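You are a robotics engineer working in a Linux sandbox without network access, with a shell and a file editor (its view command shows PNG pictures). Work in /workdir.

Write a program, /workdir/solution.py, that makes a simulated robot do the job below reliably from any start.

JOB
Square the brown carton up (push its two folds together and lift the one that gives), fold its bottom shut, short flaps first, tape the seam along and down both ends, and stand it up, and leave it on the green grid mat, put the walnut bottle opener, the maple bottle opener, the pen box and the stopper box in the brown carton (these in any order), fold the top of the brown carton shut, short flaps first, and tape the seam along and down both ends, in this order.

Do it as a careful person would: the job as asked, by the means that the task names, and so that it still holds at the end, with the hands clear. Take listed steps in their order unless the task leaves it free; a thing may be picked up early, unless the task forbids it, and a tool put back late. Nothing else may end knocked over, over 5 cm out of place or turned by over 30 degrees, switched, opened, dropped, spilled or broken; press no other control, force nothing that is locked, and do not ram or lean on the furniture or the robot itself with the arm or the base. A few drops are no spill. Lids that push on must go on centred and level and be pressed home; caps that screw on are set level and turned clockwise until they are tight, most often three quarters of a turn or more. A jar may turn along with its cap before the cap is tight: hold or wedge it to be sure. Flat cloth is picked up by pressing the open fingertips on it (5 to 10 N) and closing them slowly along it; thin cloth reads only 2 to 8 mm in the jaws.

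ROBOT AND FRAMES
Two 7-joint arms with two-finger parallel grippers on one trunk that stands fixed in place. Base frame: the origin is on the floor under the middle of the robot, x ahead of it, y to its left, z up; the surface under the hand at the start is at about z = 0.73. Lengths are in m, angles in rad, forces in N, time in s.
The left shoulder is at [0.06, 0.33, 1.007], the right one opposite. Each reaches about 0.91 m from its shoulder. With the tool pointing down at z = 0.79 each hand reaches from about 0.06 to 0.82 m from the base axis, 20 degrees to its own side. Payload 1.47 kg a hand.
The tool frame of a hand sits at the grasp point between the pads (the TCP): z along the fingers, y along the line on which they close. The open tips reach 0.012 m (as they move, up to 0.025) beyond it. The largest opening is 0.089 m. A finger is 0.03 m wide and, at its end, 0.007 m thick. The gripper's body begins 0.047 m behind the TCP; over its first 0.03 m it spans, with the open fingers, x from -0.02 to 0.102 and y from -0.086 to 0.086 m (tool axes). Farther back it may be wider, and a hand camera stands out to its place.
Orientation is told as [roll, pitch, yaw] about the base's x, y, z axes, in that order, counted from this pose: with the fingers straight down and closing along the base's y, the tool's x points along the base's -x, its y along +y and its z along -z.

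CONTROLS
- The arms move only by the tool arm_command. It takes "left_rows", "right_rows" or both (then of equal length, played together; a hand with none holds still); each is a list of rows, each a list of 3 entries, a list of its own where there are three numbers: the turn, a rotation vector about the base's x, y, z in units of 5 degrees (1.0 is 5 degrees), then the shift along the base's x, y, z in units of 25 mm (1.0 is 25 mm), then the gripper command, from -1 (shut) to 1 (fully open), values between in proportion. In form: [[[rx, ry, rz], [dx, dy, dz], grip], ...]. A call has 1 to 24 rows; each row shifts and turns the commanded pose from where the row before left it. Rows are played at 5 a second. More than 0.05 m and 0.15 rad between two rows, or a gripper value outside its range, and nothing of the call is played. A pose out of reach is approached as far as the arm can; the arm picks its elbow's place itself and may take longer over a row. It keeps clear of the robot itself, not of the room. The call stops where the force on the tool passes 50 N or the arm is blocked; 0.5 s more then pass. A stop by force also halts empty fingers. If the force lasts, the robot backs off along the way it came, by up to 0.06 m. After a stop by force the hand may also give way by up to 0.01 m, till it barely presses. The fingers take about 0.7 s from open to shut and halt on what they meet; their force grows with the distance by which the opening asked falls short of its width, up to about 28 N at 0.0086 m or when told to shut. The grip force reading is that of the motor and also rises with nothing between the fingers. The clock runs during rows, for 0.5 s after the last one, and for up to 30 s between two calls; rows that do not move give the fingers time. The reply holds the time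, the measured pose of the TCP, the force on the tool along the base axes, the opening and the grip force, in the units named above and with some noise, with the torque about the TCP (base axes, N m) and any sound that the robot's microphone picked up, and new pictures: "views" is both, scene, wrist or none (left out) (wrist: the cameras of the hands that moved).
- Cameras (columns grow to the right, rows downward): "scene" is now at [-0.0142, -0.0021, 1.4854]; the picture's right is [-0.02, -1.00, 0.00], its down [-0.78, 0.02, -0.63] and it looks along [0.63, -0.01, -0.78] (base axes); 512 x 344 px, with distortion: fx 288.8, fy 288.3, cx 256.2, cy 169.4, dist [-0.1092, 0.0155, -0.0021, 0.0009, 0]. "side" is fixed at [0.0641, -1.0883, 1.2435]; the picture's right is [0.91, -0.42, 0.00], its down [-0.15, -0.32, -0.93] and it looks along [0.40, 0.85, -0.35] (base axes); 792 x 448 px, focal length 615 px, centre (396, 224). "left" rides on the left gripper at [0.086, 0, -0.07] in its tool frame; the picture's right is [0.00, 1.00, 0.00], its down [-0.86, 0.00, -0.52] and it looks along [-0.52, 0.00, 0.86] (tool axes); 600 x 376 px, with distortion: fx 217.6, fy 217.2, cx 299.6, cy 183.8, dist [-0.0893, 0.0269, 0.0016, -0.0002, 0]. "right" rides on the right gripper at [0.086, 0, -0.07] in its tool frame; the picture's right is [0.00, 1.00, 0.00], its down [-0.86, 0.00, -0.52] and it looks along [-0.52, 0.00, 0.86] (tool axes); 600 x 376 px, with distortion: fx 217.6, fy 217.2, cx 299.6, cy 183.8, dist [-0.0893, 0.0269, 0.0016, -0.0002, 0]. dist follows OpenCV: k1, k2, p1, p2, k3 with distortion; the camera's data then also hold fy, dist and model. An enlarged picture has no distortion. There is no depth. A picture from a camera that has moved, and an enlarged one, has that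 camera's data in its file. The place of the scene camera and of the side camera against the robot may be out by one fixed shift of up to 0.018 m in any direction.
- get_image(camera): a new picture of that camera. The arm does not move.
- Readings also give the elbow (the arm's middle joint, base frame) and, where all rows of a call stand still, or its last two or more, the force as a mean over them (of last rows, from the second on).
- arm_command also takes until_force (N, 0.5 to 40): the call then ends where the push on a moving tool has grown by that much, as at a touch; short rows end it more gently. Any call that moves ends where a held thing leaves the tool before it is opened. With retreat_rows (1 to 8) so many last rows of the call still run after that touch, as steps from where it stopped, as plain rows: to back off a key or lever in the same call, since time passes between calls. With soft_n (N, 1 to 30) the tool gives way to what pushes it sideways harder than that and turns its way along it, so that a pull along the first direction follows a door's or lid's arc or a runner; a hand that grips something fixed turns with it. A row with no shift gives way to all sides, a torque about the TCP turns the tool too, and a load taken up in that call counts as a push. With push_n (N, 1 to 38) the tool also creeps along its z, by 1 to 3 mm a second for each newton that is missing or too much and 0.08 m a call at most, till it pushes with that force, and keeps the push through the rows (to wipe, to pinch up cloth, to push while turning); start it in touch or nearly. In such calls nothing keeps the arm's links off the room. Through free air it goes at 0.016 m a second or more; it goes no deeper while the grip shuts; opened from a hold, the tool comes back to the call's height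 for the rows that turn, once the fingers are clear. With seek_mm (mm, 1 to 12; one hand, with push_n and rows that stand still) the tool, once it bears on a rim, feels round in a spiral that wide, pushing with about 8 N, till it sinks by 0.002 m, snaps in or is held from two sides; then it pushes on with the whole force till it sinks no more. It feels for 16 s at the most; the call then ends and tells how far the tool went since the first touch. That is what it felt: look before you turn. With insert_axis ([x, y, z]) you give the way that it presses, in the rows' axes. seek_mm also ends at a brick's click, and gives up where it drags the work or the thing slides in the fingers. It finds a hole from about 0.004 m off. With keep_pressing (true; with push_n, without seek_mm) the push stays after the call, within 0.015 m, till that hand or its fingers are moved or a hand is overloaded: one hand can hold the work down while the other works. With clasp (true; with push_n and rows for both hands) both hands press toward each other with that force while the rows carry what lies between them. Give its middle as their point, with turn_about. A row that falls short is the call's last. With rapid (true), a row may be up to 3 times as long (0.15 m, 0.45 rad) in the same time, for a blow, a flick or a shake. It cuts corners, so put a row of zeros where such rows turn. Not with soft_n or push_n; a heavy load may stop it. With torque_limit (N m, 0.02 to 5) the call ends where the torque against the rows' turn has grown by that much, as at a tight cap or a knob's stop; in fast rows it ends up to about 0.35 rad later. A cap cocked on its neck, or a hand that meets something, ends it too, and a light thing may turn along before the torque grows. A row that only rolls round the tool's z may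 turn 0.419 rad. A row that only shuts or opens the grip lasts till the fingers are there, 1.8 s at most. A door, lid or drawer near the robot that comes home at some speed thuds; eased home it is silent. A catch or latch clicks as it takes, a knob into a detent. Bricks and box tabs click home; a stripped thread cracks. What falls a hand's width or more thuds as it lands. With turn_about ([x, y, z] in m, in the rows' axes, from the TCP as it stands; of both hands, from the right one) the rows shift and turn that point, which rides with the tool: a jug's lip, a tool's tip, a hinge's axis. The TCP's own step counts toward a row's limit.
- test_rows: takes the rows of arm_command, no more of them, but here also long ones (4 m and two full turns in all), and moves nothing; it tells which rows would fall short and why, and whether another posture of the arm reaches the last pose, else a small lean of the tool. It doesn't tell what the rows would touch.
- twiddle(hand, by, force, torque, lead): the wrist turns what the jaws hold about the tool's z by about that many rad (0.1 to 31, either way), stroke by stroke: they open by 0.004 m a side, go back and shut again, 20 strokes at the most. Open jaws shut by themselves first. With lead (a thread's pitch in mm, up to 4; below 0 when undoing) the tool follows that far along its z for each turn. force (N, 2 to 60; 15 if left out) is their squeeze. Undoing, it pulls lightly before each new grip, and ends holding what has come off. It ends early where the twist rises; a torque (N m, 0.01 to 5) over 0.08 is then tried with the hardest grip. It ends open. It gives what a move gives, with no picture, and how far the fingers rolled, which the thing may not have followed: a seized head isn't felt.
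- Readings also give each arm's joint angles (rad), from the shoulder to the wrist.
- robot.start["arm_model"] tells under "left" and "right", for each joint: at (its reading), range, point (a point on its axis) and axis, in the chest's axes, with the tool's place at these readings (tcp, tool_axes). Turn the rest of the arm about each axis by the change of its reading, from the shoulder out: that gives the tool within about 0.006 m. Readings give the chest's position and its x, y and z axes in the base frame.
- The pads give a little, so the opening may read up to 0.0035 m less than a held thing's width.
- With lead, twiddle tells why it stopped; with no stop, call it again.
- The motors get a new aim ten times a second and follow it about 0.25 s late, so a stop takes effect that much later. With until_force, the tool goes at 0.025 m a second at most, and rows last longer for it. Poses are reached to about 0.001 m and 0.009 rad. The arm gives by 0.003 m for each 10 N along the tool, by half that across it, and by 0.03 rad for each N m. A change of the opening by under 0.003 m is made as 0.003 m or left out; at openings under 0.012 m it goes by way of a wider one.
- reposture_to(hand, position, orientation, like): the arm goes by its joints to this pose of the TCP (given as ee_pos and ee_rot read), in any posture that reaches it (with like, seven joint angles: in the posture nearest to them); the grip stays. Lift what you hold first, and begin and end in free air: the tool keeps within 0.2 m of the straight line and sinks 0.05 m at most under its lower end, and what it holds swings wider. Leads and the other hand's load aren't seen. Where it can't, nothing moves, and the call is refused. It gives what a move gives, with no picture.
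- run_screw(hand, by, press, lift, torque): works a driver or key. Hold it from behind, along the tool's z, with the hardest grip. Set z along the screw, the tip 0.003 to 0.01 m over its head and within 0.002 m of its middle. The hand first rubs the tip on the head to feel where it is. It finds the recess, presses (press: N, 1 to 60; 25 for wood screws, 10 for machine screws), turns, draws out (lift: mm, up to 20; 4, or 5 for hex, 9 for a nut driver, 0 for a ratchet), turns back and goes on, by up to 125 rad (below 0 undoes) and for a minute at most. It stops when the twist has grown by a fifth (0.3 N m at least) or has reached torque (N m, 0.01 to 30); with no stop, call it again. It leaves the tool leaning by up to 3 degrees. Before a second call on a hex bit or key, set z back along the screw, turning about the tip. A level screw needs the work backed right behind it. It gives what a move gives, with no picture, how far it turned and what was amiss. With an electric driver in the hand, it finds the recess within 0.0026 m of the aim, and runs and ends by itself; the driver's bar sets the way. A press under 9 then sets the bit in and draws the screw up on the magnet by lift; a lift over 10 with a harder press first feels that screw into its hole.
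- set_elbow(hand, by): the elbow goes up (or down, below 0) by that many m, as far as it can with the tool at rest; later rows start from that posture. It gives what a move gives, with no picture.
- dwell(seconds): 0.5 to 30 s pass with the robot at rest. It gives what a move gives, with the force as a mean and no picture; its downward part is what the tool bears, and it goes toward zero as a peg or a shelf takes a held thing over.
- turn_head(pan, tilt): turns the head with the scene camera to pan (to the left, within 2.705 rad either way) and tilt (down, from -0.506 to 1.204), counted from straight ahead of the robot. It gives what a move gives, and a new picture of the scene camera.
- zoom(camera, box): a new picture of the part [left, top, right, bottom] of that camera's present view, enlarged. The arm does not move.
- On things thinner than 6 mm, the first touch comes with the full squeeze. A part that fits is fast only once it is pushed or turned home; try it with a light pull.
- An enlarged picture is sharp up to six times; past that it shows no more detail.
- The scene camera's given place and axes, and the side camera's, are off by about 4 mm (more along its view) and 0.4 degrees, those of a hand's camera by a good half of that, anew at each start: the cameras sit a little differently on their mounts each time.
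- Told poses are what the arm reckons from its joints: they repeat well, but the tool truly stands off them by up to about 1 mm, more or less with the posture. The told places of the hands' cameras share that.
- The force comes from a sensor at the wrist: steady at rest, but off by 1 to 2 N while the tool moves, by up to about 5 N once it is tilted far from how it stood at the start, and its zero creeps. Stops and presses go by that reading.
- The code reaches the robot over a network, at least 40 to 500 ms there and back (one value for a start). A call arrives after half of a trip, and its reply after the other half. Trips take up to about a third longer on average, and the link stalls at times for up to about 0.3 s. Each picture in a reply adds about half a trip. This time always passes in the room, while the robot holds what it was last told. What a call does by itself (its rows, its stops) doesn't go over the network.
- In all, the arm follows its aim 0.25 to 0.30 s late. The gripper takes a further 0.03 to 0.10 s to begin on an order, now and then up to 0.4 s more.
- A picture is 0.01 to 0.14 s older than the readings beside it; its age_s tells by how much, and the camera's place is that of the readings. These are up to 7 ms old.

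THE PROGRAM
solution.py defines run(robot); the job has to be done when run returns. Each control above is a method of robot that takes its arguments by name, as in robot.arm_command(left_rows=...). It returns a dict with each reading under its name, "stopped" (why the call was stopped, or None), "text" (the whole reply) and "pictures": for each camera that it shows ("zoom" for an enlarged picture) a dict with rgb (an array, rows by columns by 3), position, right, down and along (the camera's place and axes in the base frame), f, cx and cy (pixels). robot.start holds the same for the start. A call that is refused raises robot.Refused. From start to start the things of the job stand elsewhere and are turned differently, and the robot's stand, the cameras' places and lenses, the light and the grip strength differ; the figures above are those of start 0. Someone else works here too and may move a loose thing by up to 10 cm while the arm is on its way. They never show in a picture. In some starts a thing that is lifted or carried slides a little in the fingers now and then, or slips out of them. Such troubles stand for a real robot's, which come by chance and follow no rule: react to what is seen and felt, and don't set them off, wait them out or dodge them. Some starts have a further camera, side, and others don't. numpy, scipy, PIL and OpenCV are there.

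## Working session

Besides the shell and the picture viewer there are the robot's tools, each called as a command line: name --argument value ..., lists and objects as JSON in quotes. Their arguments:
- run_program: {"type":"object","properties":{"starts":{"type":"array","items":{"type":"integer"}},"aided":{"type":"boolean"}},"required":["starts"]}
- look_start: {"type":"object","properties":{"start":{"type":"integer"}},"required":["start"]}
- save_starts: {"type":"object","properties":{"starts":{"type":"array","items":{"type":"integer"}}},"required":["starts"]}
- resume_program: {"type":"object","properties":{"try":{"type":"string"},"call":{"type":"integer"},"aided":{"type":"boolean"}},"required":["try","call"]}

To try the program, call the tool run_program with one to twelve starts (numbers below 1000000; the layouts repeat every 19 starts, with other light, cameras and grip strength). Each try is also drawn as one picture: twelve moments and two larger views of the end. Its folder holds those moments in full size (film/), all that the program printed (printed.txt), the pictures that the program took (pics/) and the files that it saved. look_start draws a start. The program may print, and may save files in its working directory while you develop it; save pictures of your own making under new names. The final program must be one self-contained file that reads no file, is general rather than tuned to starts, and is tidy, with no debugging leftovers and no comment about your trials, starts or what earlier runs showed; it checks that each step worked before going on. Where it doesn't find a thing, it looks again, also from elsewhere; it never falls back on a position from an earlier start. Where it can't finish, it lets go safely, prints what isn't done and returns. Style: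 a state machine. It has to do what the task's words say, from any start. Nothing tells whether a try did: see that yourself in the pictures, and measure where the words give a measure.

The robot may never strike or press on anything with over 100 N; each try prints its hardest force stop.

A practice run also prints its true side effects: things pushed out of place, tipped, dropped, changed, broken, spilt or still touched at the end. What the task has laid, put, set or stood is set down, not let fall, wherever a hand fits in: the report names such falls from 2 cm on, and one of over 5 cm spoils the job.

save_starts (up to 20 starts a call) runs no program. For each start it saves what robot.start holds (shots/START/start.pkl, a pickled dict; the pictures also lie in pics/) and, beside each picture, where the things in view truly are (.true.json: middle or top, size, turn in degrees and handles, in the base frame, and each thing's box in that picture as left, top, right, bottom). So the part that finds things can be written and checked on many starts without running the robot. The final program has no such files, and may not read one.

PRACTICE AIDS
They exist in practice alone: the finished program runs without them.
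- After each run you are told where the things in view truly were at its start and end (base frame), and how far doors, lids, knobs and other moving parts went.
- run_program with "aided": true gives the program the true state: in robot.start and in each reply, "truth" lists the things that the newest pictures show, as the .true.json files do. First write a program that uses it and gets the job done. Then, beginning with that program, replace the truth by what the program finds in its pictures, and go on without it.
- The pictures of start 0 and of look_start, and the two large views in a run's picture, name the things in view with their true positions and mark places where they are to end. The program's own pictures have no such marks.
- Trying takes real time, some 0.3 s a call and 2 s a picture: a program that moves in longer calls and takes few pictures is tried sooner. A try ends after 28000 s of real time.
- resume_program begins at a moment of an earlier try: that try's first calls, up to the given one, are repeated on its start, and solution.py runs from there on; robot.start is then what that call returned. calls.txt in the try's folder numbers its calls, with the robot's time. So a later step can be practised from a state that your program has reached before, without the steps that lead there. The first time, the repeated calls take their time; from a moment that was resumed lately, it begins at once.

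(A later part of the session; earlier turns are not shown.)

```bash
cd /workdir && sed -n 1,270p src/d_job.py
```

```text
# ---------------------------------------------------------------- the job

POSTURE = {
    'park': {'left': [-0.3, 0.0, 0.0, 2.1, 0.0, 1.0, -0.6], 'right': [0.3, 0.0, 0.0, 2.1, 0.0, 1.0, 0.6]},
    'fold': {'left': [0.5, 0.6, 0.1, 1.6, 0.0, 0.9, 2.2], 'right': [0.0, 0.4, 0.0, 1.9, 0.0, 0.9, -1.5]},
    'upend': [0.87, 0.18, 0.22, 2.35, -2.35, 0.72, 1.31],
    'pinch': {'left': [0.3, 0.6, 0.3, 1.3, 0.0, 0.9, 0.8], 'right': [0.0, 0.4, 0.0, 1.5, 0.0, 1.1, 0.0]},
    'gun': [-0.3, 0.3, 0.0, 1.8, 0.0, 0.9, 2.5],
    'clasp': {'left': [0.6, 0.3, -0.3, 2.3, 1.9, 1.1, -2.5], 'right': [-0.6, 0.9, 0.4, 1.4, 0.6, 1.5, -2.2]},
}
PARK = {'left': vec(0.36, 0.52, 1.12), 'right': vec(0.36, -0.56, 1.12)}


class Job:
    """The state machine: each state is a method that returns the name of the next one."""

    def __init__(self, robot):
        self.robot = robot
        self.arms = Arms(robot)
        self.eyes = Eyes(robot, self.arms)
        self.mat = self.box = self.gun_home = self.spot = None
        self.goods = {}
        self.upright = False
        self.waiting = list(GOODS)

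    def park(self, hand):
        self.arms.swing_to(hand, PARK[hand], tool(-EZ, EX), POSTURE['park'][hand])

    # -- looking round

    def survey(self):
        """Sees the mat with each hand's camera from both sides, which trues the cameras, and then finds the things."""
        arms, eyes = self.arms, self.eyes
        lane = {'left': 0.05, 'right': -0.35}
        arms.move(**{hand: [Aim(vec(0.45, lane[hand], 1.03), HAND_DOWN, WIDEST)] for hand in HANDS})
        views = [eyes.glance(hand) for hand in HANDS]
        for hand in HANDS:
            arms.swing_to(hand, vec(0.62, lane[hand], 1.03), tool(-EZ, EX), POSTURE['park'][hand])
        views += [eyes.glance(hand) for hand in HANDS]
        for hand in HANDS:
            self.park(hand)
        eyes.face_table()
        self.mat = eyes.calibrate(views)
        self.goods = {name: eyes.good(name, Place(*self.mat.at(0.05, 0.42, 0), 0), (0.27, 0.27)) for name in GOODS}
        self.gun_home = eyes.gun(Place(*self.mat.at(0, -0.35, 0), 0), (0.18, 0.16))
        self.box = Place(*self.mat.at(0, 0.075, 0), 0)
        return 'make_room'

    def obstacles(self):
        shapes = [good_shape(name, place) for name, place in self.goods.items()] + [gun_shape(self.gun_home)]
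        return np.vstack([footprint(shape) for shape in shapes])

    def goods_edge(self):
        """The y of the goods' rightmost corner."""
        return min(good_shape(name, place)[0][:, 1].min() for name, place in self.goods.items())

    def work_place(self, slack, z):
        """Where both hands reach the carton best, at most some way before the middle of the mat, and clear of the goods."""
        x, y, _ = self.mat.point
        return Place(np.clip(0.55, x - slack, x + 0.04),
                     np.clip(-0.15, y - 0.04, min(y + 0.09, self.goods_edge() - 0.145)), z, WORK_YAW)

    # -- squaring

    def make_room(self):
        """Slides the flat carton till there is room for the fingers at both of its folds."""
        arms, mat, obstacles = self.arms, self.mat.point, self.obstacles()
        flat = self.box = self.eyes.flat_carton(self.box)
        centre = flat.at(0, (FOLD['left'] + FOLD['right']) / 2, 0)

        def moved(x, y, yaw):
            return Place(*(centre + vec(x, y, 0)), flat.yaw + yaw)

        def room(place):
            away = FLAT[1] / 2 + 0.023
            gaps = [clearance(Place(*place.at(0, side * away, 0), place.yaw), (0.1, 0.03), obstacles) for side in (1, -1)]
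            return min(*gaps, arms.spare_reach('left', Aim(place.at(0, away, 0.17), HAND_DOWN)))

        def depth(place):
            return prism(place, rectangle(*FLAT), 0, 0)[:, 0].max()

        def merit(slide):
            place = moved(*slide)
            swept = min(clearance(moved(*(share * slide)), FLAT, obstacles) for share in (0.25, 0.5, 0.75, 1))
            if swept < least or depth(place) > deepest or place.point[0] < mat[0] - 0.09:
                return -1
            return min(room(place), 0.016) - 0.04 * np.linalg.norm(slide[:2]) - 0.0001 * abs(slide[2]) - 0.00005 * abs(place.yaw)

        now = moved(0, 0, 0)
        if room(now) > 0.005:
            return 'square'
        least, deepest = min(0.005, clearance(now, FLAT, obstacles)), max(depth(now), mat[0] + 0.14)
        goal = moved(*max(vec(*product(np.arange(-0.1, 0.045, 0.01), np.arange(-0.08, 0.085, 0.01), range(-16, 17, 4))), key=merit))
        if room(goal) < room(now) + 0.003:
            if room(now) > 0:
                return 'square'
            raise Trouble('there is no room at the folds of the flat carton')
        top = (2 * BOARD + tip_reach(0.08)) * EZ
        arms.go('right', Aim(centre + 0.2 * EZ, tool(-EZ, flat.ex), 0.08), Aim(centre + top + 0.03 * EZ))
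        arms.go('right', Aim(centre + top + 0.004 * EZ), step=0.015, rest=3)
        arms.press('right', -EZ, 8, arms.force('right'), 2500, 0.015)
        arms.go('right', Aim(arms.point['right'] + goal.point - centre, tool(-EZ, goal.ex)), step=0.005, swing=0.03)
        arms.shift('right', 0.15 * EZ)
        self.park('right')
        return 'make_room'

    def square(self):
        arms, mat, flat = self.arms, self.mat.point, self.box
        for hand in HANDS:
            out = SIDE[hand] * flat.ey
            arms.swing_to(hand, flat.at(0, FOLD[hand], 0.17) + 0.02 * out, tool(-EZ, out), POSTURE['fold'][hand])
        fold = {hand: flat.at(0, FOLD[hand], 0) for hand in HANDS}
        out = {hand: SIDE[hand] * flat.ey for hand in HANDS}
        self.eyes.flat_carton(flat, 'left')
        arms.move(**{hand: [Aim(fold[hand] + 0.021 * out[hand] + 0.09 * EZ, width=0.05)] for hand in HANDS})
        arms.move(step=0.012, **{hand: [Aim(fold[hand] + 0.021 * out[hand] + 0.025 * EZ)] for hand in HANDS})
        arms.shift('left', -0.003 * out['left'])
        if not arms.shift('right', -0.026 * out['right'], step=0.001, touch=4):
            raise Trouble('the folds were not where they were seen')
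        arms.shift('right', -0.005 * out['right'], rest=2)

        contact = vec(-0.015, 0, 0.018)
        axes = dict(arms.axes)
        offset = {hand: arms.point[hand] + axes[hand] @ contact - fold[hand] for hand in HANDS}
        corner = flat.at(0, -0.11, 0)
        stage = vec(np.clip(0.54, mat[0] - 0.08, mat[0] + 0.02),
                    min(self.goods_edge() - 0.065, max(0.0, mat[1] + 0.11)) - 0.22, TABLE)

        def hold(opened, raised, lean, carried):
            """Both hands at the folds, with the carton opened and its front wall raised about their corner."""
            yaw = turn(EZ, -flat.yaw * carried)
            along, pivot = yaw @ flat.ey, corner + (stage - corner) * carried
            left = pivot + yaw @ offset['left'] + 0.22 * (cos(raised) * along + sin(raised) * EZ)
            right = pivot + yaw @ offset['right'] + 0.15 * (sin(opened - raised) * EZ - cos(opened - raised) * along)
            left_axes, right_axes = turn(np.cross(EZ, along), lean) @ yaw @ axes['left'], yaw @ axes['right']
            return Aim(left - left_axes @ contact, left_axes), Aim(right - right_axes @ contact, right_axes)

        keys = vec([0, 0, 0, 0], [30, 30, 4, 0], [38, 38, 6, 0.1], [60, 40, 10, 0.6], [90, 45, 10, 1],
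                   [115, 52, 10, 1], [105, 42, 14, 1], [98, 25, 22, 1], [95, 8, 24, 1])
        for begin, end in zip(keys, keys[1:]):
            count = int(np.abs((end - begin) * [1, 1, 1, 40]).max() / 2.5) + 1
            left, right = zip(*(hold(*key) for key in np.linspace(begin, end, count + 1)[1:]))
            arms.move(left=left, right=right)
        arms.shift('right', -0.06 * EY, step=0.004)
        arms.shift('left', 0.025 * EY, step=0.003)
        arms.move(left=[Aim(arms.point['left'] + vec(0, 0.03, 0.12)), Aim(arms.point['left'] + vec(-0.05, 0.12, 0.25))],
                  right=[Aim(arms.point['right'] + vec(0, -0.03, 0.08)), Aim(arms.point['right'] + vec(0, -0.1, 0.15))])
        self.park('right')
        self.box = Place(stage[0], stage[1] + 0.11, TABLE, 0, 60)
        return 'upend'

    def upend(self):
        """Takes the lying carton by its upper bottom flap and stands it on its top flaps."""
        arms = self.arms
        box = self.eyes.lying_carton(self.box)
        hinge = box.at(-HALF_HIGH, 0.04 - HALF_WIDE * cos(box.shear), 0.15 * sin(box.shear) + 0.005)

        def pitched(degrees):
            return box.axes @ turn(EY, degrees) @ turn(EZ, -45) @ tool(EX, -EY)

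        flap = hinge + box.axes @ vec(-0.064, 0, 0.003)
        raised = hinge + box.axes @ turn(EY, 25) @ vec(-0.064, 0, 0)
        ahead = pitched(25)[:, 2]
        arms.swing_to('left', flap - 0.08 * ahead + 0.05 * EZ, pitched(25), POSTURE['upend'])
        arms.go('left', Aim(flap - 0.06 * ahead, width=0.08), Aim(flap), step=0.02)
        arms.go('left', *(Aim(flap + (raised - flap) * k, width=0.08 * (1 - k), rows=2) for k in (0.25, 0.5, 0.75, 1)),
                rest=4)
        x = 0.06 + max(self.mat.point[0] - 0.085, min(box.point[0], 0.55)) - box.point[0]
        y = 0.07 - HALF_WIDE * cos(box.shear)
        arms.go('left', Aim(raised + 0.02 * box.ex + 0.07 * EZ, pitched(45)), Aim(box.at(x - 0.02, y, 0.27), pitched(80)),
                Aim(box.at(x + 0.005, y, 0.27), pitched(100)), step=0.01, swing=0.05)
        arms.go('left', Aim(box.at(x + 0.005, y, 0.249)), Aim(box.at(x, y, 0.239), pitched(90)), step=0.005, swing=0.05)
        arms.go('left', Aim(width=0.04, rows=4), Aim(box.at(x, y + 0.05, 0.30)), Aim(box.at(x - 0.05, y + 0.25, 0.33)), step=0.025)
        centre = box.at(x - HALF_WIDE * sin(box.shear), y - 0.04, HALF_HIGH + FLAP)
        self.box = Place(*centre, box.yaw, box.shear)
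        return 'overfold'

    def overfold(self):
        """Bends the upright creases past square, so that they stay so, and sets the carton at the work place."""
        arms = self.arms
        box = self.eyes.standing_carton(self.box)

        def hold(place, lift):
            axes = turn(EZ, place.shear - 90) @ leaning(place.ex, -place.ex, 15)
            return {hand: Aim(place.at(0, SIDE[hand] * HALF_LONG, 0.101 + lift), axes) for hand in HANDS}

        for hand, aim in hold(box, 0.085).items():
            arms.swing_to(hand, aim.point, aim.axes, POSTURE['pinch'][hand])
        arms.move(step=0.02, **{hand: [Aim(width=0.05, rows=2), aim, Aim(width=0, rows=5)] for hand, aim in hold(box, 0).items()})
        work = self.work_place(0.06, box.point[2])
        near = box.point - 0.02 * EX
        keys = [hold(box, 0.01)] + [hold(Place(*near, box.yaw, shear), 0.01) for shear in (140, 90)]
        keys += [hold(Place(*(near + (work.point - near) * k), box.yaw + (work.yaw - box.yaw) * k), 0.01)
                 for k in np.linspace(0.2, 1, 5)]
        arms.move(step=0.015, swing=0.06, **{hand: [key[hand] for key in keys] for hand in HANDS})
        arms.move(step=0.005, **{hand: [aim, Aim(width=0.04, rows=4)] for hand, aim in hold(work, 0).items()})
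        arms.move(step=0.02, **{hand: [aim] for hand, aim in hold(work, 0.06).items()})
        self.box = work
        return 'short_flaps'

    # -- flaps

    def short_flaps(self):
        """Folds both short flaps against each other; the right hand's open fingers end holding both down."""
        arms = self.arms
        box = self.box = self.eyes.standing_carton(self.box)

        def on_flap(side, x, angle, radius, gap):
            """A point over the outer face of a short flap."""
            gap += BOARD / 2
            return box.at(x, side * (HALF_LONG - radius * sin(angle) + gap * cos(angle)),
                          HALF_HIGH - 0.004 + radius * cos(angle) + gap * sin(angle))

        def left(angle, radius=0.0, gap=0.0):
            lean = np.interp(angle, [40, 90], [20, 38])
            axes = leaning(box.ey, box.ey, lean)
            tip = on_flap(1, 0.018, angle, radius + 0.041, gap + FINGER_HALF * abs(cos(angle + lean)))
            return Aim(tip - tip_reach(0) * axes[:, 2], axes, 0)

        def right(angle, radius=0.0, gap=0.0):
            tip = on_flap(-1, 0.018, angle, radius + np.interp(angle, [0, 55, 90], [0.047, 0.056, 0.067]), gap)
            return Aim(tip + WIDEST / 2 * box.ey + tip_reach(WIDEST) * EZ, tool(-EZ, box.ex), WIDEST)

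        arms.wind('left', Aim(box.at(0.018, HALF_LONG + 0.06, 0.19), left(0).axes, 0))
        arms.wind('right', right(0, 0.1, 0.015))
        arms.move(left=[left(0, 0.06, 0.02)], right=[right(0, 0.065, 0.015)])
        arms.move(left=[left(0, 0, 0.015)], right=[right(0, 0, 0.015)], step=0.02)
        both = np.linspace(0, 55, 12)
        arms.move(left=[left(a) for a in both], right=[right(a) for a in both])
        arms.go('left', *(left(a) for a in np.linspace(60, 96, 8)))
        arms.go('right', *(right(a) for a in np.linspace(60, 93, 8)), rest=2)
        arms.go('left', Aim(arms.point['left'] + 0.02 * EZ + 0.01 * box.ey), Aim(box.at(0.0, HALF_LONG + 0.06, 0.15)), step=0.02)
        return 'long_flaps'

    def crease(self, hand, angle, back=0.0, lift=0.0, width=None):
        """A hand at the end of a long flap: the left hand takes the near one, the right hand the far one."""
        side, box = SIDE[hand], self.box
        roll = turn(box.ey, side * angle)
        axes = roll @ leaning(side * box.ey, side * box.ey, 57)
        point = box.at(-side * HALF_WIDE, side * 0.106, HALF_HIGH) + roll @ (0.064 * EZ)
        return Aim(point - back * axes[:, 2] + lift * EZ, axes, width)

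    def long_flaps(self):
        """Creases each long flap with a pinch, then shuts both with the left hand's fingers astride the seam."""
        arms, box = self.arms, self.box
        for hand in HANDS:
            if hand == 'right':
                arms.go(hand, Aim(arms.point[hand] + 0.11 * EZ), self.crease(hand, 18, 0.0, 0.06, 0.07), step=0.03)
            arms.go(hand, self.crease(hand, 18, 0.015, 0.05, 0.07), self.crease(hand, 18), Aim(width=0, rows=5), step=0.02)
            arms.go(hand, *(self.crease(hand, angle) for angle in np.linspace(22, 68, 11)))
        arms.move(**{hand: [self.crease(hand, angle) for angle in np.linspace(63, 42, 5)] for hand in HANDS})
        arms.move(step=0.02, **{hand: [Aim(width=0.03, rows=3), self.crease(hand, 42, 0.08)] for hand in HANDS})
        arms.move(**{hand: [Aim(box.at(0, SIDE[hand] * 0.24, 0.2), leaning(box.ex, SIDE[hand] * box.ey, 20))] for hand in HANDS})
        return 'shut'

    def shut(self):
        arms = self.arms
        box = self.box = self.eyes.standing_carton(self.box, (37, 50, 37, 50))
        axes = leaning(-box.ey, box.ey, 40)

        def astride(angle, lift=0.0):
            width = min(WIDEST, 2 * (HALF_WIDE - 0.057 * sin(angle) + BOARD / 2 * cos(angle)))
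            tips = box.at(0, 0.075, HALF_HIGH + 0.057 * cos(angle) + BOARD / 2 * sin(angle) + lift)
            return Aim(tips - axes @ vec(-0.015, 0, tip_reach(width)), axes, width)

        arms.go('left', Aim(box.at(0, 0.2, 0.2), axes, WIDEST), astride(36, 0.04), rest=2)
        free = arms.force('left')
        arms.go('left', astride(36), *(astride(angle) for angle in np.linspace(40, 90, 13)), astride(90, -0.007), step=0.015, rest=2)
```

```bash
cd /workdir && sed -n 270,523p src/d_job.py
```

```text
        arms.go('left', astride(36), *(astride(angle) for angle in np.linspace(40, 90, 13)), astride(90, -0.007), step=0.015, rest=2)
        arms.press('left', -EZ, 16, free, 1800, 0.015)
        return 'take_gun'

    # -- tape

    def gun_grasp(self, gun, lift=0.0, width=None):
        return Aim(gun.at(*GUN_GRASP) + lift * EZ, gun.axes @ GUN_HOLD, width)

    def roller(self, along, over, tilt):
        """The right hand's pose that puts the roller at a place in the seam's plane, with the handle leaning ahead."""
        box = self.box
        gun = turn(-box.ex, tilt) @ np.column_stack([-EZ, -box.ey, -box.ex])
        point = box.at(0, along, HALF_HIGH + BOARD / 2 + over)
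        return Aim(point + gun @ (GUN_GRASP - GUN_ROLLER), gun @ GUN_HOLD)

    def gun_ready(self):
        """The pose between the gun's place and the carton, with the wrist already bent back."""
        near = self.roller(-0.26, 0, -40)
        return Aim(vec(0.62, near.point[1], 1.1), turn(EZ, -38) @ near.axes)

    def take_gun(self):
        arms = self.arms
        above = self.gun_grasp(self.gun_home, 0.16)
        arms.go('right', Aim(vec(above.point[0] - 0.05, min(above.point[1], self.box.point[1] - 0.28), 1.05)))
        arms.swing_to('right', above.point, above.axes, POSTURE['gun'])
        gun = self.eyes.gun(self.gun_home, hand='right')
        arms.go('right', self.gun_grasp(gun, 0.05, 0.05), self.gun_grasp(gun), Aim(width=0, rows=5), step=0.02)
        arms.go('right', self.gun_grasp(gun, 0.1), step=0.02)
        return 'first_end'

    def first_end(self):
        arms, box = self.arms, self.box
        wall = -(HALF_LONG + BOARD / 2 + ROLLER_RADIUS)
        ready = self.gun_ready()
        arms.go('right', Aim(vec(0.58, ready.point[1], 1.0)))
        arms.wind('right', ready)
        arms.go('right', self.roller(wall - 0.03, -0.03, -40), step=0.03)
        arms.go('right', self.roller(wall - 0.008, -0.038, -40), step=0.01, rest=3)
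        free = arms.force('right')
        pressed = wall - 0.008 + arms.press('right', box.ey, 4.6, free, 900, 0.03)
        edge = pressed - 0.006
        arms.go('right', self.roller(edge + 0.004, -0.002, -25), self.roller(edge + 0.0025, 0.008, -20),
                self.roller(edge + 0.0055, 0.016, -10), self.roller(edge + 0.03, 0.016, 10), step=0.005, swing=0.1, rest=3)
        self.free = arms.force('right')
        self.over = 0.016 - arms.press('right', -EZ, 5.5, self.free, 3000, 0.014)
        self.edge = edge
        arms.go('right', self.roller(-0.04, self.over, 10), step=0.005)
        return 'seam'

    def seam(self):
        arms, box = self.arms, self.box
        arms.shift('left', 0.025 * EZ, step=0.005)
        arms.go('left', Aim(box.at(0, 0.25, 0.17)), Aim(vec(0.55, 0.33, 1.2), leaning(-box.ey, box.ey, 10), 0.045))
        far = self.edge + 2 * (HALF_LONG + BOARD / 2 + ROLLER_RADIUS)
        path = [self.roller(along, self.over - 0.002 * sin(tilt) ** 2, tilt)
                for along, tilt in zip(np.linspace(-0.04, far - 0.022, 16), np.linspace(10, 65, 16))]
        arms.go('right', *path[1:], step=0.009, rest=2)
        self.far = far
        return 'last_end'

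    def last_end(self):
        arms, box, far = self.arms, self.box, self.far
        back = unit(box.ey - box.ex)
        axes = leaning(-back, back, 17)
        tips = box.at(0, 0, HALF_HIGH + BOARD / 2) - axes @ vec(-FINGER_HALF, 0, tip_reach(0.045))
        arms.go('left', Aim(box.at(0, 0.2, 0.31), axes), Aim(box.at(0, 0.07, 0.21)), Aim(tips + 0.05 * EZ), Aim(tips + 0.004 * EZ), rest=3)
        arms.press('left', -EZ, 13, arms.force('left'), 1500, 0.028)
        return 'down_end'

    def down_end(self):
        arms, box, far = self.arms, self.box, self.far
        arms.go('right', self.roller(far - 0.012, self.over - 0.002, 66), self.roller(far - 0.004, 0.004, 67),
                self.roller(far - 0.001, -0.003, 68), self.roller(far - 0.001, -0.01, 70), step=0.003, rest=3)
        wall = far - 0.001 - arms.press('right', -box.ey, 5.2, self.free, 900, 0.016)
        arms.go('right', self.roller(wall, -0.044, 70), step=0.005, rest=2)
        for tilt in (50, 41, 37, 32):
            arms.go('right', self.roller(wall + max(0.0, 0.0273 * sin(66 - tilt) - 0.012), -0.044, tilt), swing=0.06, rest=2)
            if tilt < 45 and arms.heard('snap'):
                break
        else:
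            raise Trouble('the tape was not cut')
        arms.go('right', self.roller(wall + 0.03, -0.04, tilt), self.roller(wall + 0.035, 0.03, 60), step=0.015)
        return 'put_gun'

    def put_gun(self):
        arms, box = self.arms, self.box
        arms.shift('left', 0.03 * EZ, step=0.01)
        arms.go('left', Aim(box.at(0, 0.07, 0.21)), Aim(box.at(0, 0.2, 0.31)), Aim(vec(0.5, 0.33, 1.2)))
        arms.go('right', self.roller(0.05, 0.07, 40), self.roller(-0.1, 0.07, 0), self.gun_ready())
        above = self.gun_grasp(self.gun_home, 0.22)
        arms.wind('right', above)
        arms.go('right', self.gun_grasp(self.gun_home, 0.02), step=0.03, rest=2)
        arms.go('right', self.gun_grasp(self.gun_home, -0.006), step=0.003, touch=3)
        arms.go('right', Aim(width=0.05, rows=4), self.gun_grasp(self.gun_home, 0.2), step=0.03)
        return 'finish' if self.upright else 'turn_over'

    # -- standing the carton up

    def clasp(self, place, roll, gap):
        """Both hands' fingertips at the end walls of the carton, which is rolled about its length."""
        aims, rolled = {}, turn(place.ey, roll)
        for hand, level in zip(HANDS, (110, 40)):
            pitch = np.interp(roll, [0, level, 180], [22, 0, -54])
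            out = SIDE[hand] * place.ey
            axes = rolled @ tool(-cos(pitch) * out - sin(pitch) * EZ, EZ)
            away = HALF_LONG + BOARD / 2 + FINGER_HALF * abs(sin(pitch)) + gap
            over = -0.01 + np.sign(pitch) * FINGER_HALF * (1 - cos(pitch))
            aims[hand] = Aim(place.point + away * out + over * rolled[:, 2] - tip_reach(0.06) * axes[:, 2], axes, 0.06)
        return aims

    def turn_keys(self, box, work, gap):
        air, down = vec(work.point[0] - 0.03, work.point[1], 0.92), work.point + 0.001 * EZ
        keys = [(box.point + 0.025 * EZ, box.yaw, 0)] + [(air, work.yaw, roll) for roll in range(10, 181, 10)]
        keys += [(down + 0.03 * EZ, work.yaw, 180), (down, work.yaw, 180)]
        return [self.clasp(Place(*point, yaw), roll, gap) for point, yaw, roll in keys]

    def turn_over(self):
        arms = self.arms
        box = self.eyes.standing_carton(self.box, SHUT)
        for hand, aim in self.clasp(box, 0, 0.06).items():
            arms.swing_to(hand, aim.point + 0.1 * EZ, aim.axes, POSTURE['clasp'][hand])
        near = self.clasp(box, 0, 0.05), self.clasp(box, 0, 0.008)
        arms.move(step=0.025, rest=2, **{hand: [key[hand] for key in near] for hand in HANDS})
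        free = {hand: arms.force(hand) for hand in HANDS}
        for gap in np.arange(-0.002, -0.016, -0.002):
            arms.move(step=0.004, rest=2, **{hand: [aim] for hand, aim in self.clasp(box, 0, gap).items()})
            if min(SIDE[hand] * box.ey @ (arms.force(hand) - free[hand]) for hand in HANDS) > 7:
                break
        else:
            raise Trouble('the carton was not between the hands')
        self.box = self.work_place(0.042, TABLE + HALF_HIGH + 0.002)
        keys = self.turn_keys(box, self.box, gap)
        arms.move(step=0.015, swing=0.1, **{hand: [key[hand] for key in keys[:-1]] for hand in HANDS})
        arms.move(step=0.005, **{hand: [keys[-1][hand]] for hand in HANDS})
        arms.move(step=0.003, **{hand: [aim] for hand, aim in self.clasp(self.box, 180, 0.01).items()})
        arms.move(**{hand: [Aim(aim.point + 0.02 * EZ), Aim(aim.point + 0.22 * EZ)]
                     for hand, aim in self.clasp(self.box, 180, 0.04).items()})
        self.upright = True
        for hand in HANDS:
            self.park(hand)
        return 'pick'

    # -- filling

    def grip_on(self, name, place, way, pitch, roll):
        """The left hand's pose round a good, with its camera toward one of the good's ends."""
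        good = GOODS[name]
        _, wide, high = good.size
        ahead = way * place.ex
        axes = turn(ahead, roll) @ leaning(ahead, -ahead, pitch)
        lowest = max(0.003, high - 0.02 - 0.03 * sin(pitch) - wide * abs(sin(roll)))
        level = lowest + FINGER_HALF * sin(pitch) + (wide / 2 + 0.007) * abs(sin(roll))
        tips = vec(*place.point[:2], TABLE + level) + good.offset * ahead
        return Aim(tips - tip_reach(wide) * axes[:, 2], axes, wide + 0.022)

    def room_at_carton(self, aim):
        """The gap between the standing carton and a hand in a pose."""
        half = aim.width / 2 + 0.0415
        corners = vec(*([x, y, -0.06] for x in (-0.02, 0.02) for y in (-half, half)),
                      [0.102, 0.025, -0.07], [0.102, -0.025, -0.07], [-0.0625, 0, -0.115], [0, 0.052, -0.12], [0, -0.052, -0.12])
        seen = np.abs(self.box.local(aim.point + corners @ aim.axes.T)[:, :2]) - (HALF_WIDE, HALF_LONG)
        return seen.max(axis=1).min() - 0.005

    def best_grip(self, name, place, pitches, rolls):
        """The way, pitch and roll of the plainest grip that the arm reaches, or None."""
        back = unit((self.arms.chain['left'].points[1] - place.point) * (1, 1, 0))

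        def merit(choice):
            aim = self.grip_on(name, place, *choice)
            if self.arms.spare_reach('left', aim) < 0.005 or choice[0] * place.ex @ back > cos(35):
                return -np.inf
            return (1000 * min(self.room_at_carton(aim), 0.012) + 100 * min(self.arms.spare_reach('left', aim), 0.04)
                    - 0.5 * abs(choice[2]) - 0.1 * choice[1] - choice[0] * place.ex @ back)

        choice = max(product((1, -1), pitches, rolls), key=merit)
        return None if merit(choice) == -np.inf else choice

    def pick(self):
        arms, name = self.arms, self.waiting[0]
        place = self.goods[name]
        choice = self.best_grip(name, place, [GOODS[name].pitch], (0, 7, -7))
        direct = choice is not None and (place is self.spot or self.room_at_carton(self.grip_on(name, place, *choice)) > 0)
        if not direct:
            choice = self.best_grip(name, place, (15, 25, 35, 45), (0, 7, -7, 14, -14))
        if choice is None:
            raise Trouble(f'the {name} is out of reach')
        grip = self.grip_on(name, place, *choice)
        arms.wind('left', Aim(self.hub(), grip.axes, grip.width))
        arms.go('left', Aim(grip.point - 0.12 * grip.axes[:, 2]))
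        place = self.goods[name] = self.eyes.good(name, place, hand='left')
        grip = self.grip_on(name, place, *choice)
        arms.go('left', Aim(grip.point - 0.04 * grip.axes[:, 2], grip.axes), grip, Aim(width=0, rows=5), step=0.02)
        self.held = grip.axes.T @ (vec(*place.point[:2], TABLE) - grip.point)
        self.spot = self.spot or place
        self.choice = choice
        arms.go('left', Aim(grip.point + 0.03 * EZ), Aim(grip.point + 0.07 * EZ - 0.04 * grip.axes[:, 2]), step=0.025)
        arms.go('left', Aim(self.hub()))
        return 'stow' if direct else 'fetch'

    def hub(self):
        """A point in free air beside the carton."""
        return vec(self.box.point[0] - 0.03, self.box.point[1] + 0.33, 0.98)

    def set_down(self, point):
        arms = self.arms
        arms.go('left', Aim(point + 0.008 * EZ), step=0.015, rest=2)
        arms.go('left', Aim(point - 0.008 * EZ), step=0.002, touch=2.5)
        arms.go('left', Aim(width=arms.width('left') + 0.009, rows=4))

    def fetch(self):
        """Lays a good that was out of easy reach where the first one lay."""
        arms, name = self.arms, self.waiting[0]
        way, pitch, _ = self.choice
        place = Place(*self.spot.point, self.spot.yaw + (0 if way * self.spot.ex @ vec(0.9, -0.4, 0) > 0 else 180))
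        grip = self.grip_on(name, place, way, pitch, 0)
        arms.wind('left', Aim(grip.point + 0.14 * EZ, grip.axes))
        self.set_down(grip.point)
        arms.go('left', Aim(grip.point - 0.12 * grip.axes[:, 2]), step=0.025)
        self.goods[name] = self.spot = place
        return 'pick'

    def stow(self):
        arms, name = self.arms, self.waiting[0]
        good = GOODS[name]
        box = self.box = self.eyes.standing_carton(self.box)

        def axes(pitch, roll):
            return turn(box.ey, roll) @ leaning(-box.ey, box.ey, pitch)

        under = sum(other.size[2] for key, other in GOODS.items()
                    if key not in self.waiting and other.berth[1] * good.berth[1] > 0)
        level = -HALF_HIGH + 1.5 * BOARD + under + good.size[1] / 2 * abs(sin(good.roll))
        berth = axes(good.pitch, good.roll)
        down = box.at(*good.berth, level) - berth @ self.held
        along = min(0.02, box.local(down)[1])
        way_in = [Aim(box.at(0, along, 0.205), axes(30, 0)), Aim(box.at(0, along, 0.105), axes(max(17, good.pitch), 0)),
                  Aim(down + 0.03 * EZ, berth)]
        arms.wind('left', Aim(self.hub(), way_in[0].axes))
        arms.go('left', way_in[0])
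        arms.go('left', *way_in[1:], step=0.015, swing=0.06)
        self.set_down(down)
        arms.go('left', Aim(arms.point['left'] - 0.012 * berth[:, 2]), *way_in[::-1], step=0.015, swing=0.06)
        arms.go('left', Aim(self.hub()))
        self.waiting.pop(0)
        if self.waiting:
            return 'pick'
        self.park('left')
        return 'short_flaps'

    def finish(self):
        for hand in HANDS:
            self.park(hand)
        return 'stop'
```

```bash
cd /workdir && cat dev.py; cat tools/plan.py; cat tools/lg; ls runs | tail -5; ls runs/045*/ | head -20
```

```text
"""development harness: logging, truth, state save/restore"""
import sys,os,pickle,json,time,traceback; sys.path.insert(0,'/workdir')
import numpy as np, main as M, lib
from main import *
np.set_printoptions(precision=4,suppress=True,linewidth=220)
CAMS=pickle.load(open('/workdir/shots/0/start.pkl','rb'))
LO,HI=np.array(CAMS['arm_model']['left']['range']).T
SHOWQ=False
class Spy:
    """wraps the robot: counts calls, keeps the truth, logs"""
    def __init__(s,robot,n0=0):
        s._r=robot; s.start=robot.start; s.Refused=robot.Refused; s.n=n0; s.truth={}; s.seen=set(); s.last=robot.start; s.note(robot.start); s.showq=SHOWQ; s.goods=False; s.prev=None; s.log=open('log.txt','w')
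    def note(s,r):
        if r.get('truth'): s.seen={t['name'] for t in r['truth']}
        for t in r.get('truth') or []: s.truth[t['name']]=t
        if 'left_ee_pos' in r: s.last=r
    def ang(s):
        T=s.truth
        if 'brown carton' not in T: return ''
        a=' '.join(''.join(w[0] for w in n.split()[2:])[:2]+'%d'%t['now']+('' if n in s.seen else '?') for n,t in sorted(T.items()) if 'now' in t and t['now'] and not n.endswith(('back wall','right wall')) and abs(t['now'])>2.5)
        if s.goods and T['brown carton']['centre'][2]<0.79 and 'pen box' in T:
            c=T['brown carton']; B=Place(*c['centre'],c['yaw']+90)
            for n in GOODS:
                d=B.axes.T@(np.array(T[n]['centre'])-B.at(-0.077,0,-0.05))
                if abs(d[0])<0.08 and abs(d[1])<0.12 and n in s.seen: a+=f" {n[:3]}{np.round(d*1000).astype(int).tolist()}/{(T[n]['yaw']-B.yaw+45)%90-45:.0f}/{T[n].get('tilt')}"
        c=T['brown carton']; a+=' c%s y%s t%s'%(c['centre'],c['yaw'],c['tilt']); k=a.replace('?',''); same=k==getattr(s,'prev',None); s.prev=k; return '' if same else a
    def __getattr__(s,name):
        f=getattr(s._r,name)
        def call(**k):
            s.n+=1
            try: r=f(**k)
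            except s.Refused as e:
                print(s.n,name,'REFUSED',e,file=s.log,flush=True); raise
            s.note(r)
            if name in('arm_command','reposture_to','set_elbow'):
                fr=sys._getframe(1)
                while fr.f_back and not isinstance(fr.f_locals.get('self'),M.Job) and fr.f_code.co_filename.endswith('main.py'): fr=fr.f_back
                o=f"{s.n} {fr.f_code.co_name}:{fr.f_lineno} t{r['clock']:.0f}"
                for h in HANDS:
                    if not(h+'_rows' in k or k.get('hand')==h):
                        if np.linalg.norm(r[h+'_ft_force'])>3: o+=f" {h[0]}{np.linalg.norm(r[h+'_ft_force']):.0f}N"
                    else:
                        q=np.array(r[h+'_joint angles']); m=np.minimum(q-LO,HI-q)
                        o+=f" {h[0].upper()}{np.round(r[h+'_ee_pos'],3).tolist()} F{np.round(r[h+'_ft_force'],1).tolist()} w{r[h+'_gripper_width']*1000:.0f}".replace(', ',' ')
                        if m.min()<0.25: o+=f' !J{m.argmin()+1}={q[m.argmin()]:.2f}'
                        if (name=='reposture_to' and k.get('hand')==h) or (s.showq and h+'_rows' in k): o+=(' q'+str(np.round(q,1).tolist())+' e'+str(np.round(r[h+'_elbow'],2).tolist())).replace(', ',' ')
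                ex=[l[:260] if 'reach' in l else l[:90] for l in r['text'].split('\n') if l and not l.startswith(('clock','left_','right_','chest','head','left joints','right joints'))]
                print(o,s.ang(),*ex,file=s.log,flush=True)
            return r
        return call
def tplace(t,flip=False):
    yaw=t['yaw']+(90 if t['size'][1]>t['size'][0] else 0)
    return Place(*t['centre'],yaw)
def true_place(T,name):
    try:
        if name in GOODS: return tplace(T[name])
        if name==GUN: return Place(*T['red tape gun']['centre'],T['red tape gun']['yaw'])
        t=T['brown carton']; sh=T['brown carton left wall']['now']
        if name!='standing carton': return Place(*t['centre'][:2],TABLE,t['yaw']+90,sh)
        l,r=(np.array(T[f'brown carton {h} wall']['centre']) for h in HANDS)
        if (l-r)[1]<0: l,r=r,l
        d=l-r; return Place(*(l+r)/2,np.degrees(np.arctan2(d[1],d[0]))-90,sh)
    except KeyError: return None
RealEyes=M.Eyes
class TruthEyes(RealEyes):
    """the real eyes, with every look saved and compared with the truth"""
    def view(s,camera,picture):
        v=RealEyes.view(s,camera,picture); v.rec=dict(camera=camera,picture=picture,balls=s.arms.balls(camera),white=v.white,fault=s.faults[camera]); s.recs=getattr(s,'recs',[])+[v.rec]; return v
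    def calibrate(s,views):
        m=RealEyes.calibrate(s,views); t=s.robot.truth.get('green grid mat'); pickle.dump(dict(views=s.recs,truth=s.robot.truth),open('v_cal.pkl','wb')); s.recs=[]
        print('   cal',np.round((m.point-t['top'])[:2]*1000,1) if t else m.point,round(m.yaw,2),{c[0]:np.round(f*1000,1).tolist() for c,f in s.faults.items()},file=s.robot.log); return m
    def seek(s,name,views,guess,*a,**k):
        r=None; s.recs=[]
        try: r=RealEyes.seek(s,name,views,guess,*a,**k); return r
        finally:
            t=true_place(s.robot.truth,name); pickle.dump(dict(name=name,views=s.recs,guess=guess,true=t,truth=s.robot.truth,got=r),open(f'v{s.robot.n:03d}_{name.split()[0]}.pkl','wb'))
            o='none' if r is None else f"q{r.score:.2f} {np.round(r.more).astype(int).tolist()} "+(f"at {np.round(r.place.point[:2],3)} {r.place.yaw:.0f}" if t is None else f"err {np.round((r.place.point-t.point)[:2]*1000,1)} {(r.place.yaw-t.yaw+90)%180-90:.1f} sh{t.shear:.0f}")
            print('   see',name,s.recs[-1]['camera'] if s.recs else '',len(s.recs),o,file=s.robot.log,flush=True); s.recs=[]
def snap(job,name,pt=None,rad=0.2,cam='side'):
    pt=job.box.point+0.04*EZ if pt is None else pt
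    c=CAMS['pictures'][cam]; u=lib.proj(c,pt); d=(pt-c['position'])@c['along']; k=c['f']*rad/d; H,W=c['rgb'].shape[:2]
    try: lib.save(job.robot.zoom(camera=cam,box=[int(b) for b in(max(0,u[0]-k*W/H),max(0,u[1]-k),min(W,u[0]+k*W/H),min(H,u[1]+k))])['pictures']['zoom'],name)
    except job.robot.Refused: pass
SKIP=('robot','arms','eyes')
def drive(robot,resume=None,state='survey',until='stop',truth=True,snaps=True,after=None,force=None,patch=None):
    mem=pickle.load(open(resume,'rb')) if resume else None
    spy=Spy(robot,mem['n'] if mem else 0)
    M.Eyes=TruthEyes
    if mem: spy.start=dict(mem['start'],**{k:v for k,v in robot.start.items() if k!='pictures'}); spy.start.update({k:v for k,v in mem['reading'].items() if k not in robot.start})
    job=M.Job(spy)
    if mem:
        job.__dict__.update(mem['job']); job.arms.point,job.arms.axes,job.arms.opening=mem['arms']; state=mem['state']; spy.truth={**mem['truth'],**spy.truth}
        job.eyes.__dict__.update(mem.get('eyes',{})); state=force or state; job.__dict__.update(patch or {})
    t0=time.time()
    try:
        while True:
            pickle.dump(dict(n=spy.n,state=state,job={k:v for k,v in job.__dict__.items() if k not in SKIP},arms=(job.arms.point,job.arms.axes,job.arms.opening),truth=spy.truth,
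                eyes={k:v for k,v in job.eyes.__dict__.items() if k not in('robot','r','arms','recs')},
                reading={k:v for k,v in job.arms.reading.items() if k!='pictures'},start={k:v for k,v in spy.start.items() if k!='pictures'}),open(f'm{spy.n:03d}_{state}.pkl','wb'))
            if state in(until,'stop'): break
            print(f'{spy.n}:{state}',end=' '); print('==',state,file=spy.log)
            old=state; state=getattr(job,state)()
            if snaps and job.box is not None: snap(job,f's{spy.n:03d}_{old}')
        if after: after(job)
    except Trouble as e:
        print('TROUBLE',e); print('TROUBLE',e,file=spy.log); snap(job,'s999',job.mat.point+0.15*EZ,0.3)
    except Exception: traceback.print_exc(file=sys.stdout)
    spy.log.close(); print('real',round(time.time()-t0))
    return job
"""offline IK checks with the program's own Chain"""
import sys; sys.path.insert(0,'/workdir')
import pickle, numpy as np, main as M
from main import *
np.set_printoptions(precision=2,suppress=True,linewidth=200)
S=pickle.load(open('/workdir/shots/0/start.pkl','rb'))
class R:
    start=S
    Refused=Exception
def job(box=None):
    j=M.Job(R); j.box=box; return j
CH=job().arms.chain
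def elbow(h,q):
    c=CH[h]; T=Rotation.from_rotvec(c.axes*(q-c.zero)[:,None]).as_matrix(); Rm,s=np.eye(3),np.zeros(3); P=[]
    for p,t in zip(c.points,T):
        P.append(Rm@p+s); s,Rm=s+Rm@(p-t@p),Rm@t
    return P
def follow(h,aims,seed,show=1):
    q=np.array(seed,float)
    for i,a in enumerate(aims):
        n=CH[h].solve(a.point,a.axes,q)
        if n is None: print(' none',a.point); continue
        q=n
        if i%show==0 or i==len(aims)-1: print(' ',a.point,q,'room %.2f'%CH[h].room(q),'e',elbow(h,q)[3],'w',elbow(h,q)[5])
    return q
#!/bin/bash
# print log of the last (or given) run, optionally from a pattern on
d=${D:-$(ls -d /workdir/runs/* | tail -1)}
if [ -n "$1" ]; then sed -n "/== $1/,\$p" $d/log.txt | cut -c1-${W:-220}; else cut -c1-${W:-220} $d/log.txt; fi
042_start0
043_start0
044_start2
044_start7
045_start2
calls.txt
film
film.png
log.txt
m000_survey.pkl
m016_make_room.pkl
m027_make_room.pkl
m028_square.pkl
m048_upend.pkl
m056_overfold.pkl
m065_short_flaps.pkl
m074_long_flaps.pkl
m082_shut.pkl
m087_take_gun.pkl
m093_first_end.pkl
m109_seam.pkl
m113_last_end.pkl
m119_down_end.pkl
m126_put_gun.pkl
m134_turn_over.pkl
```

```bash
cd /workdir && W=260 tools/lg take_gun | awk '/== turn_over/{p=1} /== take_gun/{p=0} !p' | head -100
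```

```text
== take_gun
88 take_gun:993 t216 l13N R[0.56 -0.596 1.051] F[0.3 0.5 -0.9] w30 
89 take_gun:994 t221 l13N R[0.61 -0.595 0.924] F[0.0 -0.2 -0.7] w30 q[-0.2 0.5 -0.3 1.5 0.2 1.2 2.5] e[0.24 -0.39 1.24] 
   see tape gun right 2 q0.68 [] err [0.4 1. ] 0.4 sh90
92 take_gun:996 t227 l13N R[0.609 -0.594 0.764] F[0.9 -0.1 -0.2] w22 
93 take_gun:997 t229 l13N R[0.61 -0.594 0.863] F[0.5 -0.3 -4.2] w22 
== first_end
94 first_end:1004 t231 l13N R[0.581 -0.61 1.0] F[0.2 -0.1 -4.5] w22 bb90 fb90 lb90 lw89 rb90 c[0.508, -0.222, 0.854] y-78.0 t90
95 first_end:1005 t237 l13N R[0.62 -0.61 1.095] F[-3.2 1.5 -6.7] w22 
96 first_end:1005 t238 l13N R[0.621 -0.61 1.1] F[-3.8 1.6 -7.0] w22 
97 first_end:1006 t241 l13N R[0.643 -0.508 1.002] F[-2.7 1.5 -7.3] w22 
98 first_end:1007 t243 l13N R[0.638 -0.486 0.994] F[-2.4 1.6 -7.8] w22 
99 first_end:1009 t244 l13N R[0.638 -0.482 0.993] F[-3.0 1.4 -7.7] w22 
100 first_end:1009 t246 l13N R[0.637 -0.478 0.994] F[-2.6 1.4 -7.9] w22 
101 first_end:1009 t248 l12N R[0.636 -0.476 0.994] F[-1.9 -0.6 -7.6] w22 
102 first_end:1009 t249 l13N R[0.635 -0.475 0.994] F[-2.2 -2.3 -7.6] w22  heard: rip
103 first_end:1011 t255 l13N R[0.622 -0.412 1.091] F[-2.7 1.8 -7.7] w22  heard: rip
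104 first_end:1011 t261 l13N R[0.599 -0.304 1.117] F[-2.9 1.8 -7.6] w22 
105 first_end:1011 t262 l13N R[0.599 -0.299 1.117] F[-2.8 1.8 -7.5] w22 
106 first_end:1014 t264 l13N R[0.598 -0.299 1.116] F[-2.6 1.5 -7.4] w22 
107 first_end:1014 t265 l13N R[0.598 -0.299 1.114] F[-2.7 1.5 -7.5] w22 
108 first_end:1014 t267 l13N R[0.599 -0.299 1.114] F[-3.0 2.3 -1.8] w22  heard: rip
109 first_end:1016 t270 l13N R[0.586 -0.246 1.114] F[-2.3 1.0 -0.5] w22  heard: rip, rip
== seam
110 seam:1021 t272 L[0.566 -0.129 0.943] F[-0.8 0.0 -0.6] w40 r3N bb90 fb90 lb90 lw89 rb90 c[0.507, -0.222, 0.854] y-78.0 t90
111 seam:1022 t275 L[0.552 0.331 1.2] F[-0.8 0.0 -0.5] w45 r3N 
112 seam:1026 t281 R[0.549 -0.075 1.086] F[-3.0 1.4 -1.2] w22  heard: rip, rip, rip, rip
113 seam:1026 t286 R[0.521 0.054 1.026] F[-2.8 2.3 -2.5] w22 !J6=-1.52 bb90 fb90 lb89 lw89 rb90 c[0.507, -0.222, 0.854] y-78.0 t90 heard: rip, rip, rip, rip
== last_end
114 last_end:1035 t292 L[0.59 -0.21 0.935] F[-0.8 0.0 -0.6] w45 r4N bb90 fb90 lb89 lw89 rb89 c[0.507, -0.222, 0.854] y-78.0 t90
115 last_end:1036 t293 L[0.59 -0.21 0.931] F[-0.4 0.1 -0.4] w45 r4N 
116 last_end:1036 t295 L[0.59 -0.21 0.93] F[-1.3 0.7 2.3] w45 r4N 
117 last_end:1036 t296 L[0.59 -0.21 0.93] F[-1.9 0.9 6.3] w45 r4N 
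118 last_end:1036 t298 L[0.59 -0.21 0.93] F[-2.6 2.5 9.4] w46 r5N bb90 fb90 lb89 lw89 rb89 c[0.508, -0.222, 0.854] y-78.0 t90
119 last_end:1036 t299 L[0.591 -0.21 0.929] F[-3.4 3.0 11.4] w46 r5N 
== down_end
120 down_end:1041 t304 l12N R[0.515 0.084 0.991] F[-3.0 2.3 -7.9] w22 !J6=-1.54 bb90 bt2 fb90 lb89 lw89 rb89 c[0.509, -0.222, 0.854] y-78.0 t90
121 down_end:1043 t306 l11N R[0.514 0.082 0.993] F[-3.3 5.3 -7.4] w22 !J6=-1.54 bb90 fb90 lb89 lw89 rb89 c[0.509, -0.222, 0.854] y-78.0 t90 heard: rip
122 down_end:1043 t307 l11N R[0.515 0.081 0.993] F[-3.6 6.8 -7.3] w22 !J6=-1.54 bb90 fb90 lb89 lw89 rb89 c[0.509, -0.223, 0.854] y-78.0 t90
123 down_end:1044 t310 l11N R[0.515 0.081 0.958] F[-3.5 5.8 -7.6] w22 !J6=-1.56  heard: rip
124 down_end:1046 t312 l11N R[0.525 0.036 1.01] F[-3.2 4.0 -8.0] w22 !J6=-1.51 bb90 fb90 lb89 lw89 rb89 c[0.509, -0.224, 0.854] y-78.0 t90
125 down_end:1046 t314 l11N R[0.531 0.012 1.028] F[-2.9 5.3 -9.2] w22 !J6=-1.49  heard: snap
126 down_end:1051 t317 l11N R[0.514 0.093 1.059] F[-2.7 2.2 -7.9] w22 !J6=-1.43 
== put_gun
127 put_gun:1056 t319 L[0.59 -0.21 0.947] F[-0.8 0.2 -0.6] w45 r9N bb90 fb90 lb89 lw89 rb89 c[0.508, -0.223, 0.854] y-78.0 t90
128 put_gun:1057 t323 L[0.501 0.33 1.201] F[-0.6 -0.6 -0.7] w45 r8N 
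129 put_gun:1058 t328 R[0.621 -0.611 1.098] F[-3.3 2.0 -6.7] w22 
130 put_gun:1060 t334 R[0.611 -0.596 0.988] F[0.5 0.1 -5.0] w22 
131 put_gun:1060 t336 R[0.612 -0.596 0.984] F[0.5 -0.1 -5.3] w22 
132 put_gun:1061 t338 R[0.611 -0.596 0.783] F[0.2 0.1 -5.4] w22 
133 put_gun:1062 t341 R[0.611 -0.596 0.764] F[0.7 0.3 -3.1] w22  stopped in row 9 (right hand): the force on the tool changed by as much as was asked; the 
134 put_gun:1063 t345 R[0.61 -0.595 0.964] F[0.4 0.0 -1.0] w50 
== take_gun
245 take_gun:993 t636 l15N R[0.56 -0.594 1.05] F[0.7 0.5 -1.6] w30 
246 take_gun:994 t641 l15N R[0.609 -0.595 0.924] F[0.1 -0.2 -1.2] w30 q[-0.2 0.5 -0.3 1.5 0.2 1.2 2.5] e[0.24 -0.39 1.23] 
   see tape gun right 1 q0.68 [] err [0.3 1.2] 0.1 sh90
248 take_gun:996 t646 l15N R[0.611 -0.595 0.764] F[1.3 -0.4 -1.0] w22 
249 take_gun:997 t648 l15N R[0.611 -0.595 0.864] F[0.3 0.1 -4.8] w22 
== first_end
250 first_end:1004 t650 l15N R[0.582 -0.591 0.999] F[0.2 0.1 -5.3] w22 
251 first_end:1005 t657 l15N R[0.619 -0.591 1.096] F[-3.5 1.8 -7.1] w22 
252 first_end:1005 t658 l15N R[0.621 -0.591 1.099] F[-3.7 1.6 -6.9] w22 
253 first_end:1006 t661 l15N R[0.676 -0.49 0.928] F[-2.1 1.6 -7.9] w22 
254 first_end:1007 t663 l15N R[0.671 -0.469 0.919] F[-2.4 1.5 -8.1] w22 
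255 first_end:1009 t664 l14N R[0.67 -0.465 0.919] F[-2.4 1.6 -7.9] w22 
256 first_end:1009 t666 l15N R[0.668 -0.461 0.919] F[-2.3 1.8 -7.6] w22 
257 first_end:1009 t667 l15N R[0.668 -0.458 0.92] F[-1.6 -0.7 -7.4] w22 
258 first_end:1009 t669 l15N R[0.667 -0.457 0.919] F[-1.2 -2.3 -7.3] w22  heard: rip
259 first_end:1011 t674 l14N R[0.65 -0.396 1.017] F[-2.6 1.7 -8.0] w22  heard: rip
260 first_end:1011 t680 l14N R[0.623 -0.289 1.043] F[-1.8 1.7 -8.0] w22 
261 first_end:1011 t682 l14N R[0.622 -0.284 1.043] F[-2.2 1.9 -8.1] w22 
262 first_end:1014 t683 l14N R[0.621 -0.284 1.041] F[-2.3 2.0 -7.9] w22 
263 first_end:1014 t685 l14N R[0.622 -0.284 1.04] F[-2.0 2.0 -6.3] w22 
264 first_end:1014 t686 l14N R[0.622 -0.284 1.04] F[-2.2 1.7 -2.0] w22  heard: rip
265 first_end:1016 t690 l14N R[0.608 -0.232 1.04] F[-2.2 0.9 -0.8] w22  heard: rip, rip
== seam
266 seam:1021 t691 L[0.582 -0.113 0.871] F[-0.5 0.0 -0.5] w39 
267 seam:1022 t695 L[0.549 0.33 1.2] F[-0.4 -0.6 -0.4] w45 
268 seam:1026 t701 R[0.564 -0.063 1.012] F[-2.2 1.6 -2.6] w22 !J1=3.03  heard: rip, rip, rip, rip
269 seam:1026 t704 R[0.551 -0.01 0.992] F[-2.1 1.4 -3.7] w22 !J1=3.06  right hand out of reach, approached as far as the arm can: row 9 (row 9: joint 1, 6 at its end (1 is at the shoulder); short by 0.006 m and 0.017 rad) heard: rip, rip
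TROUBLE the right hand fell short by 0.088 m
```

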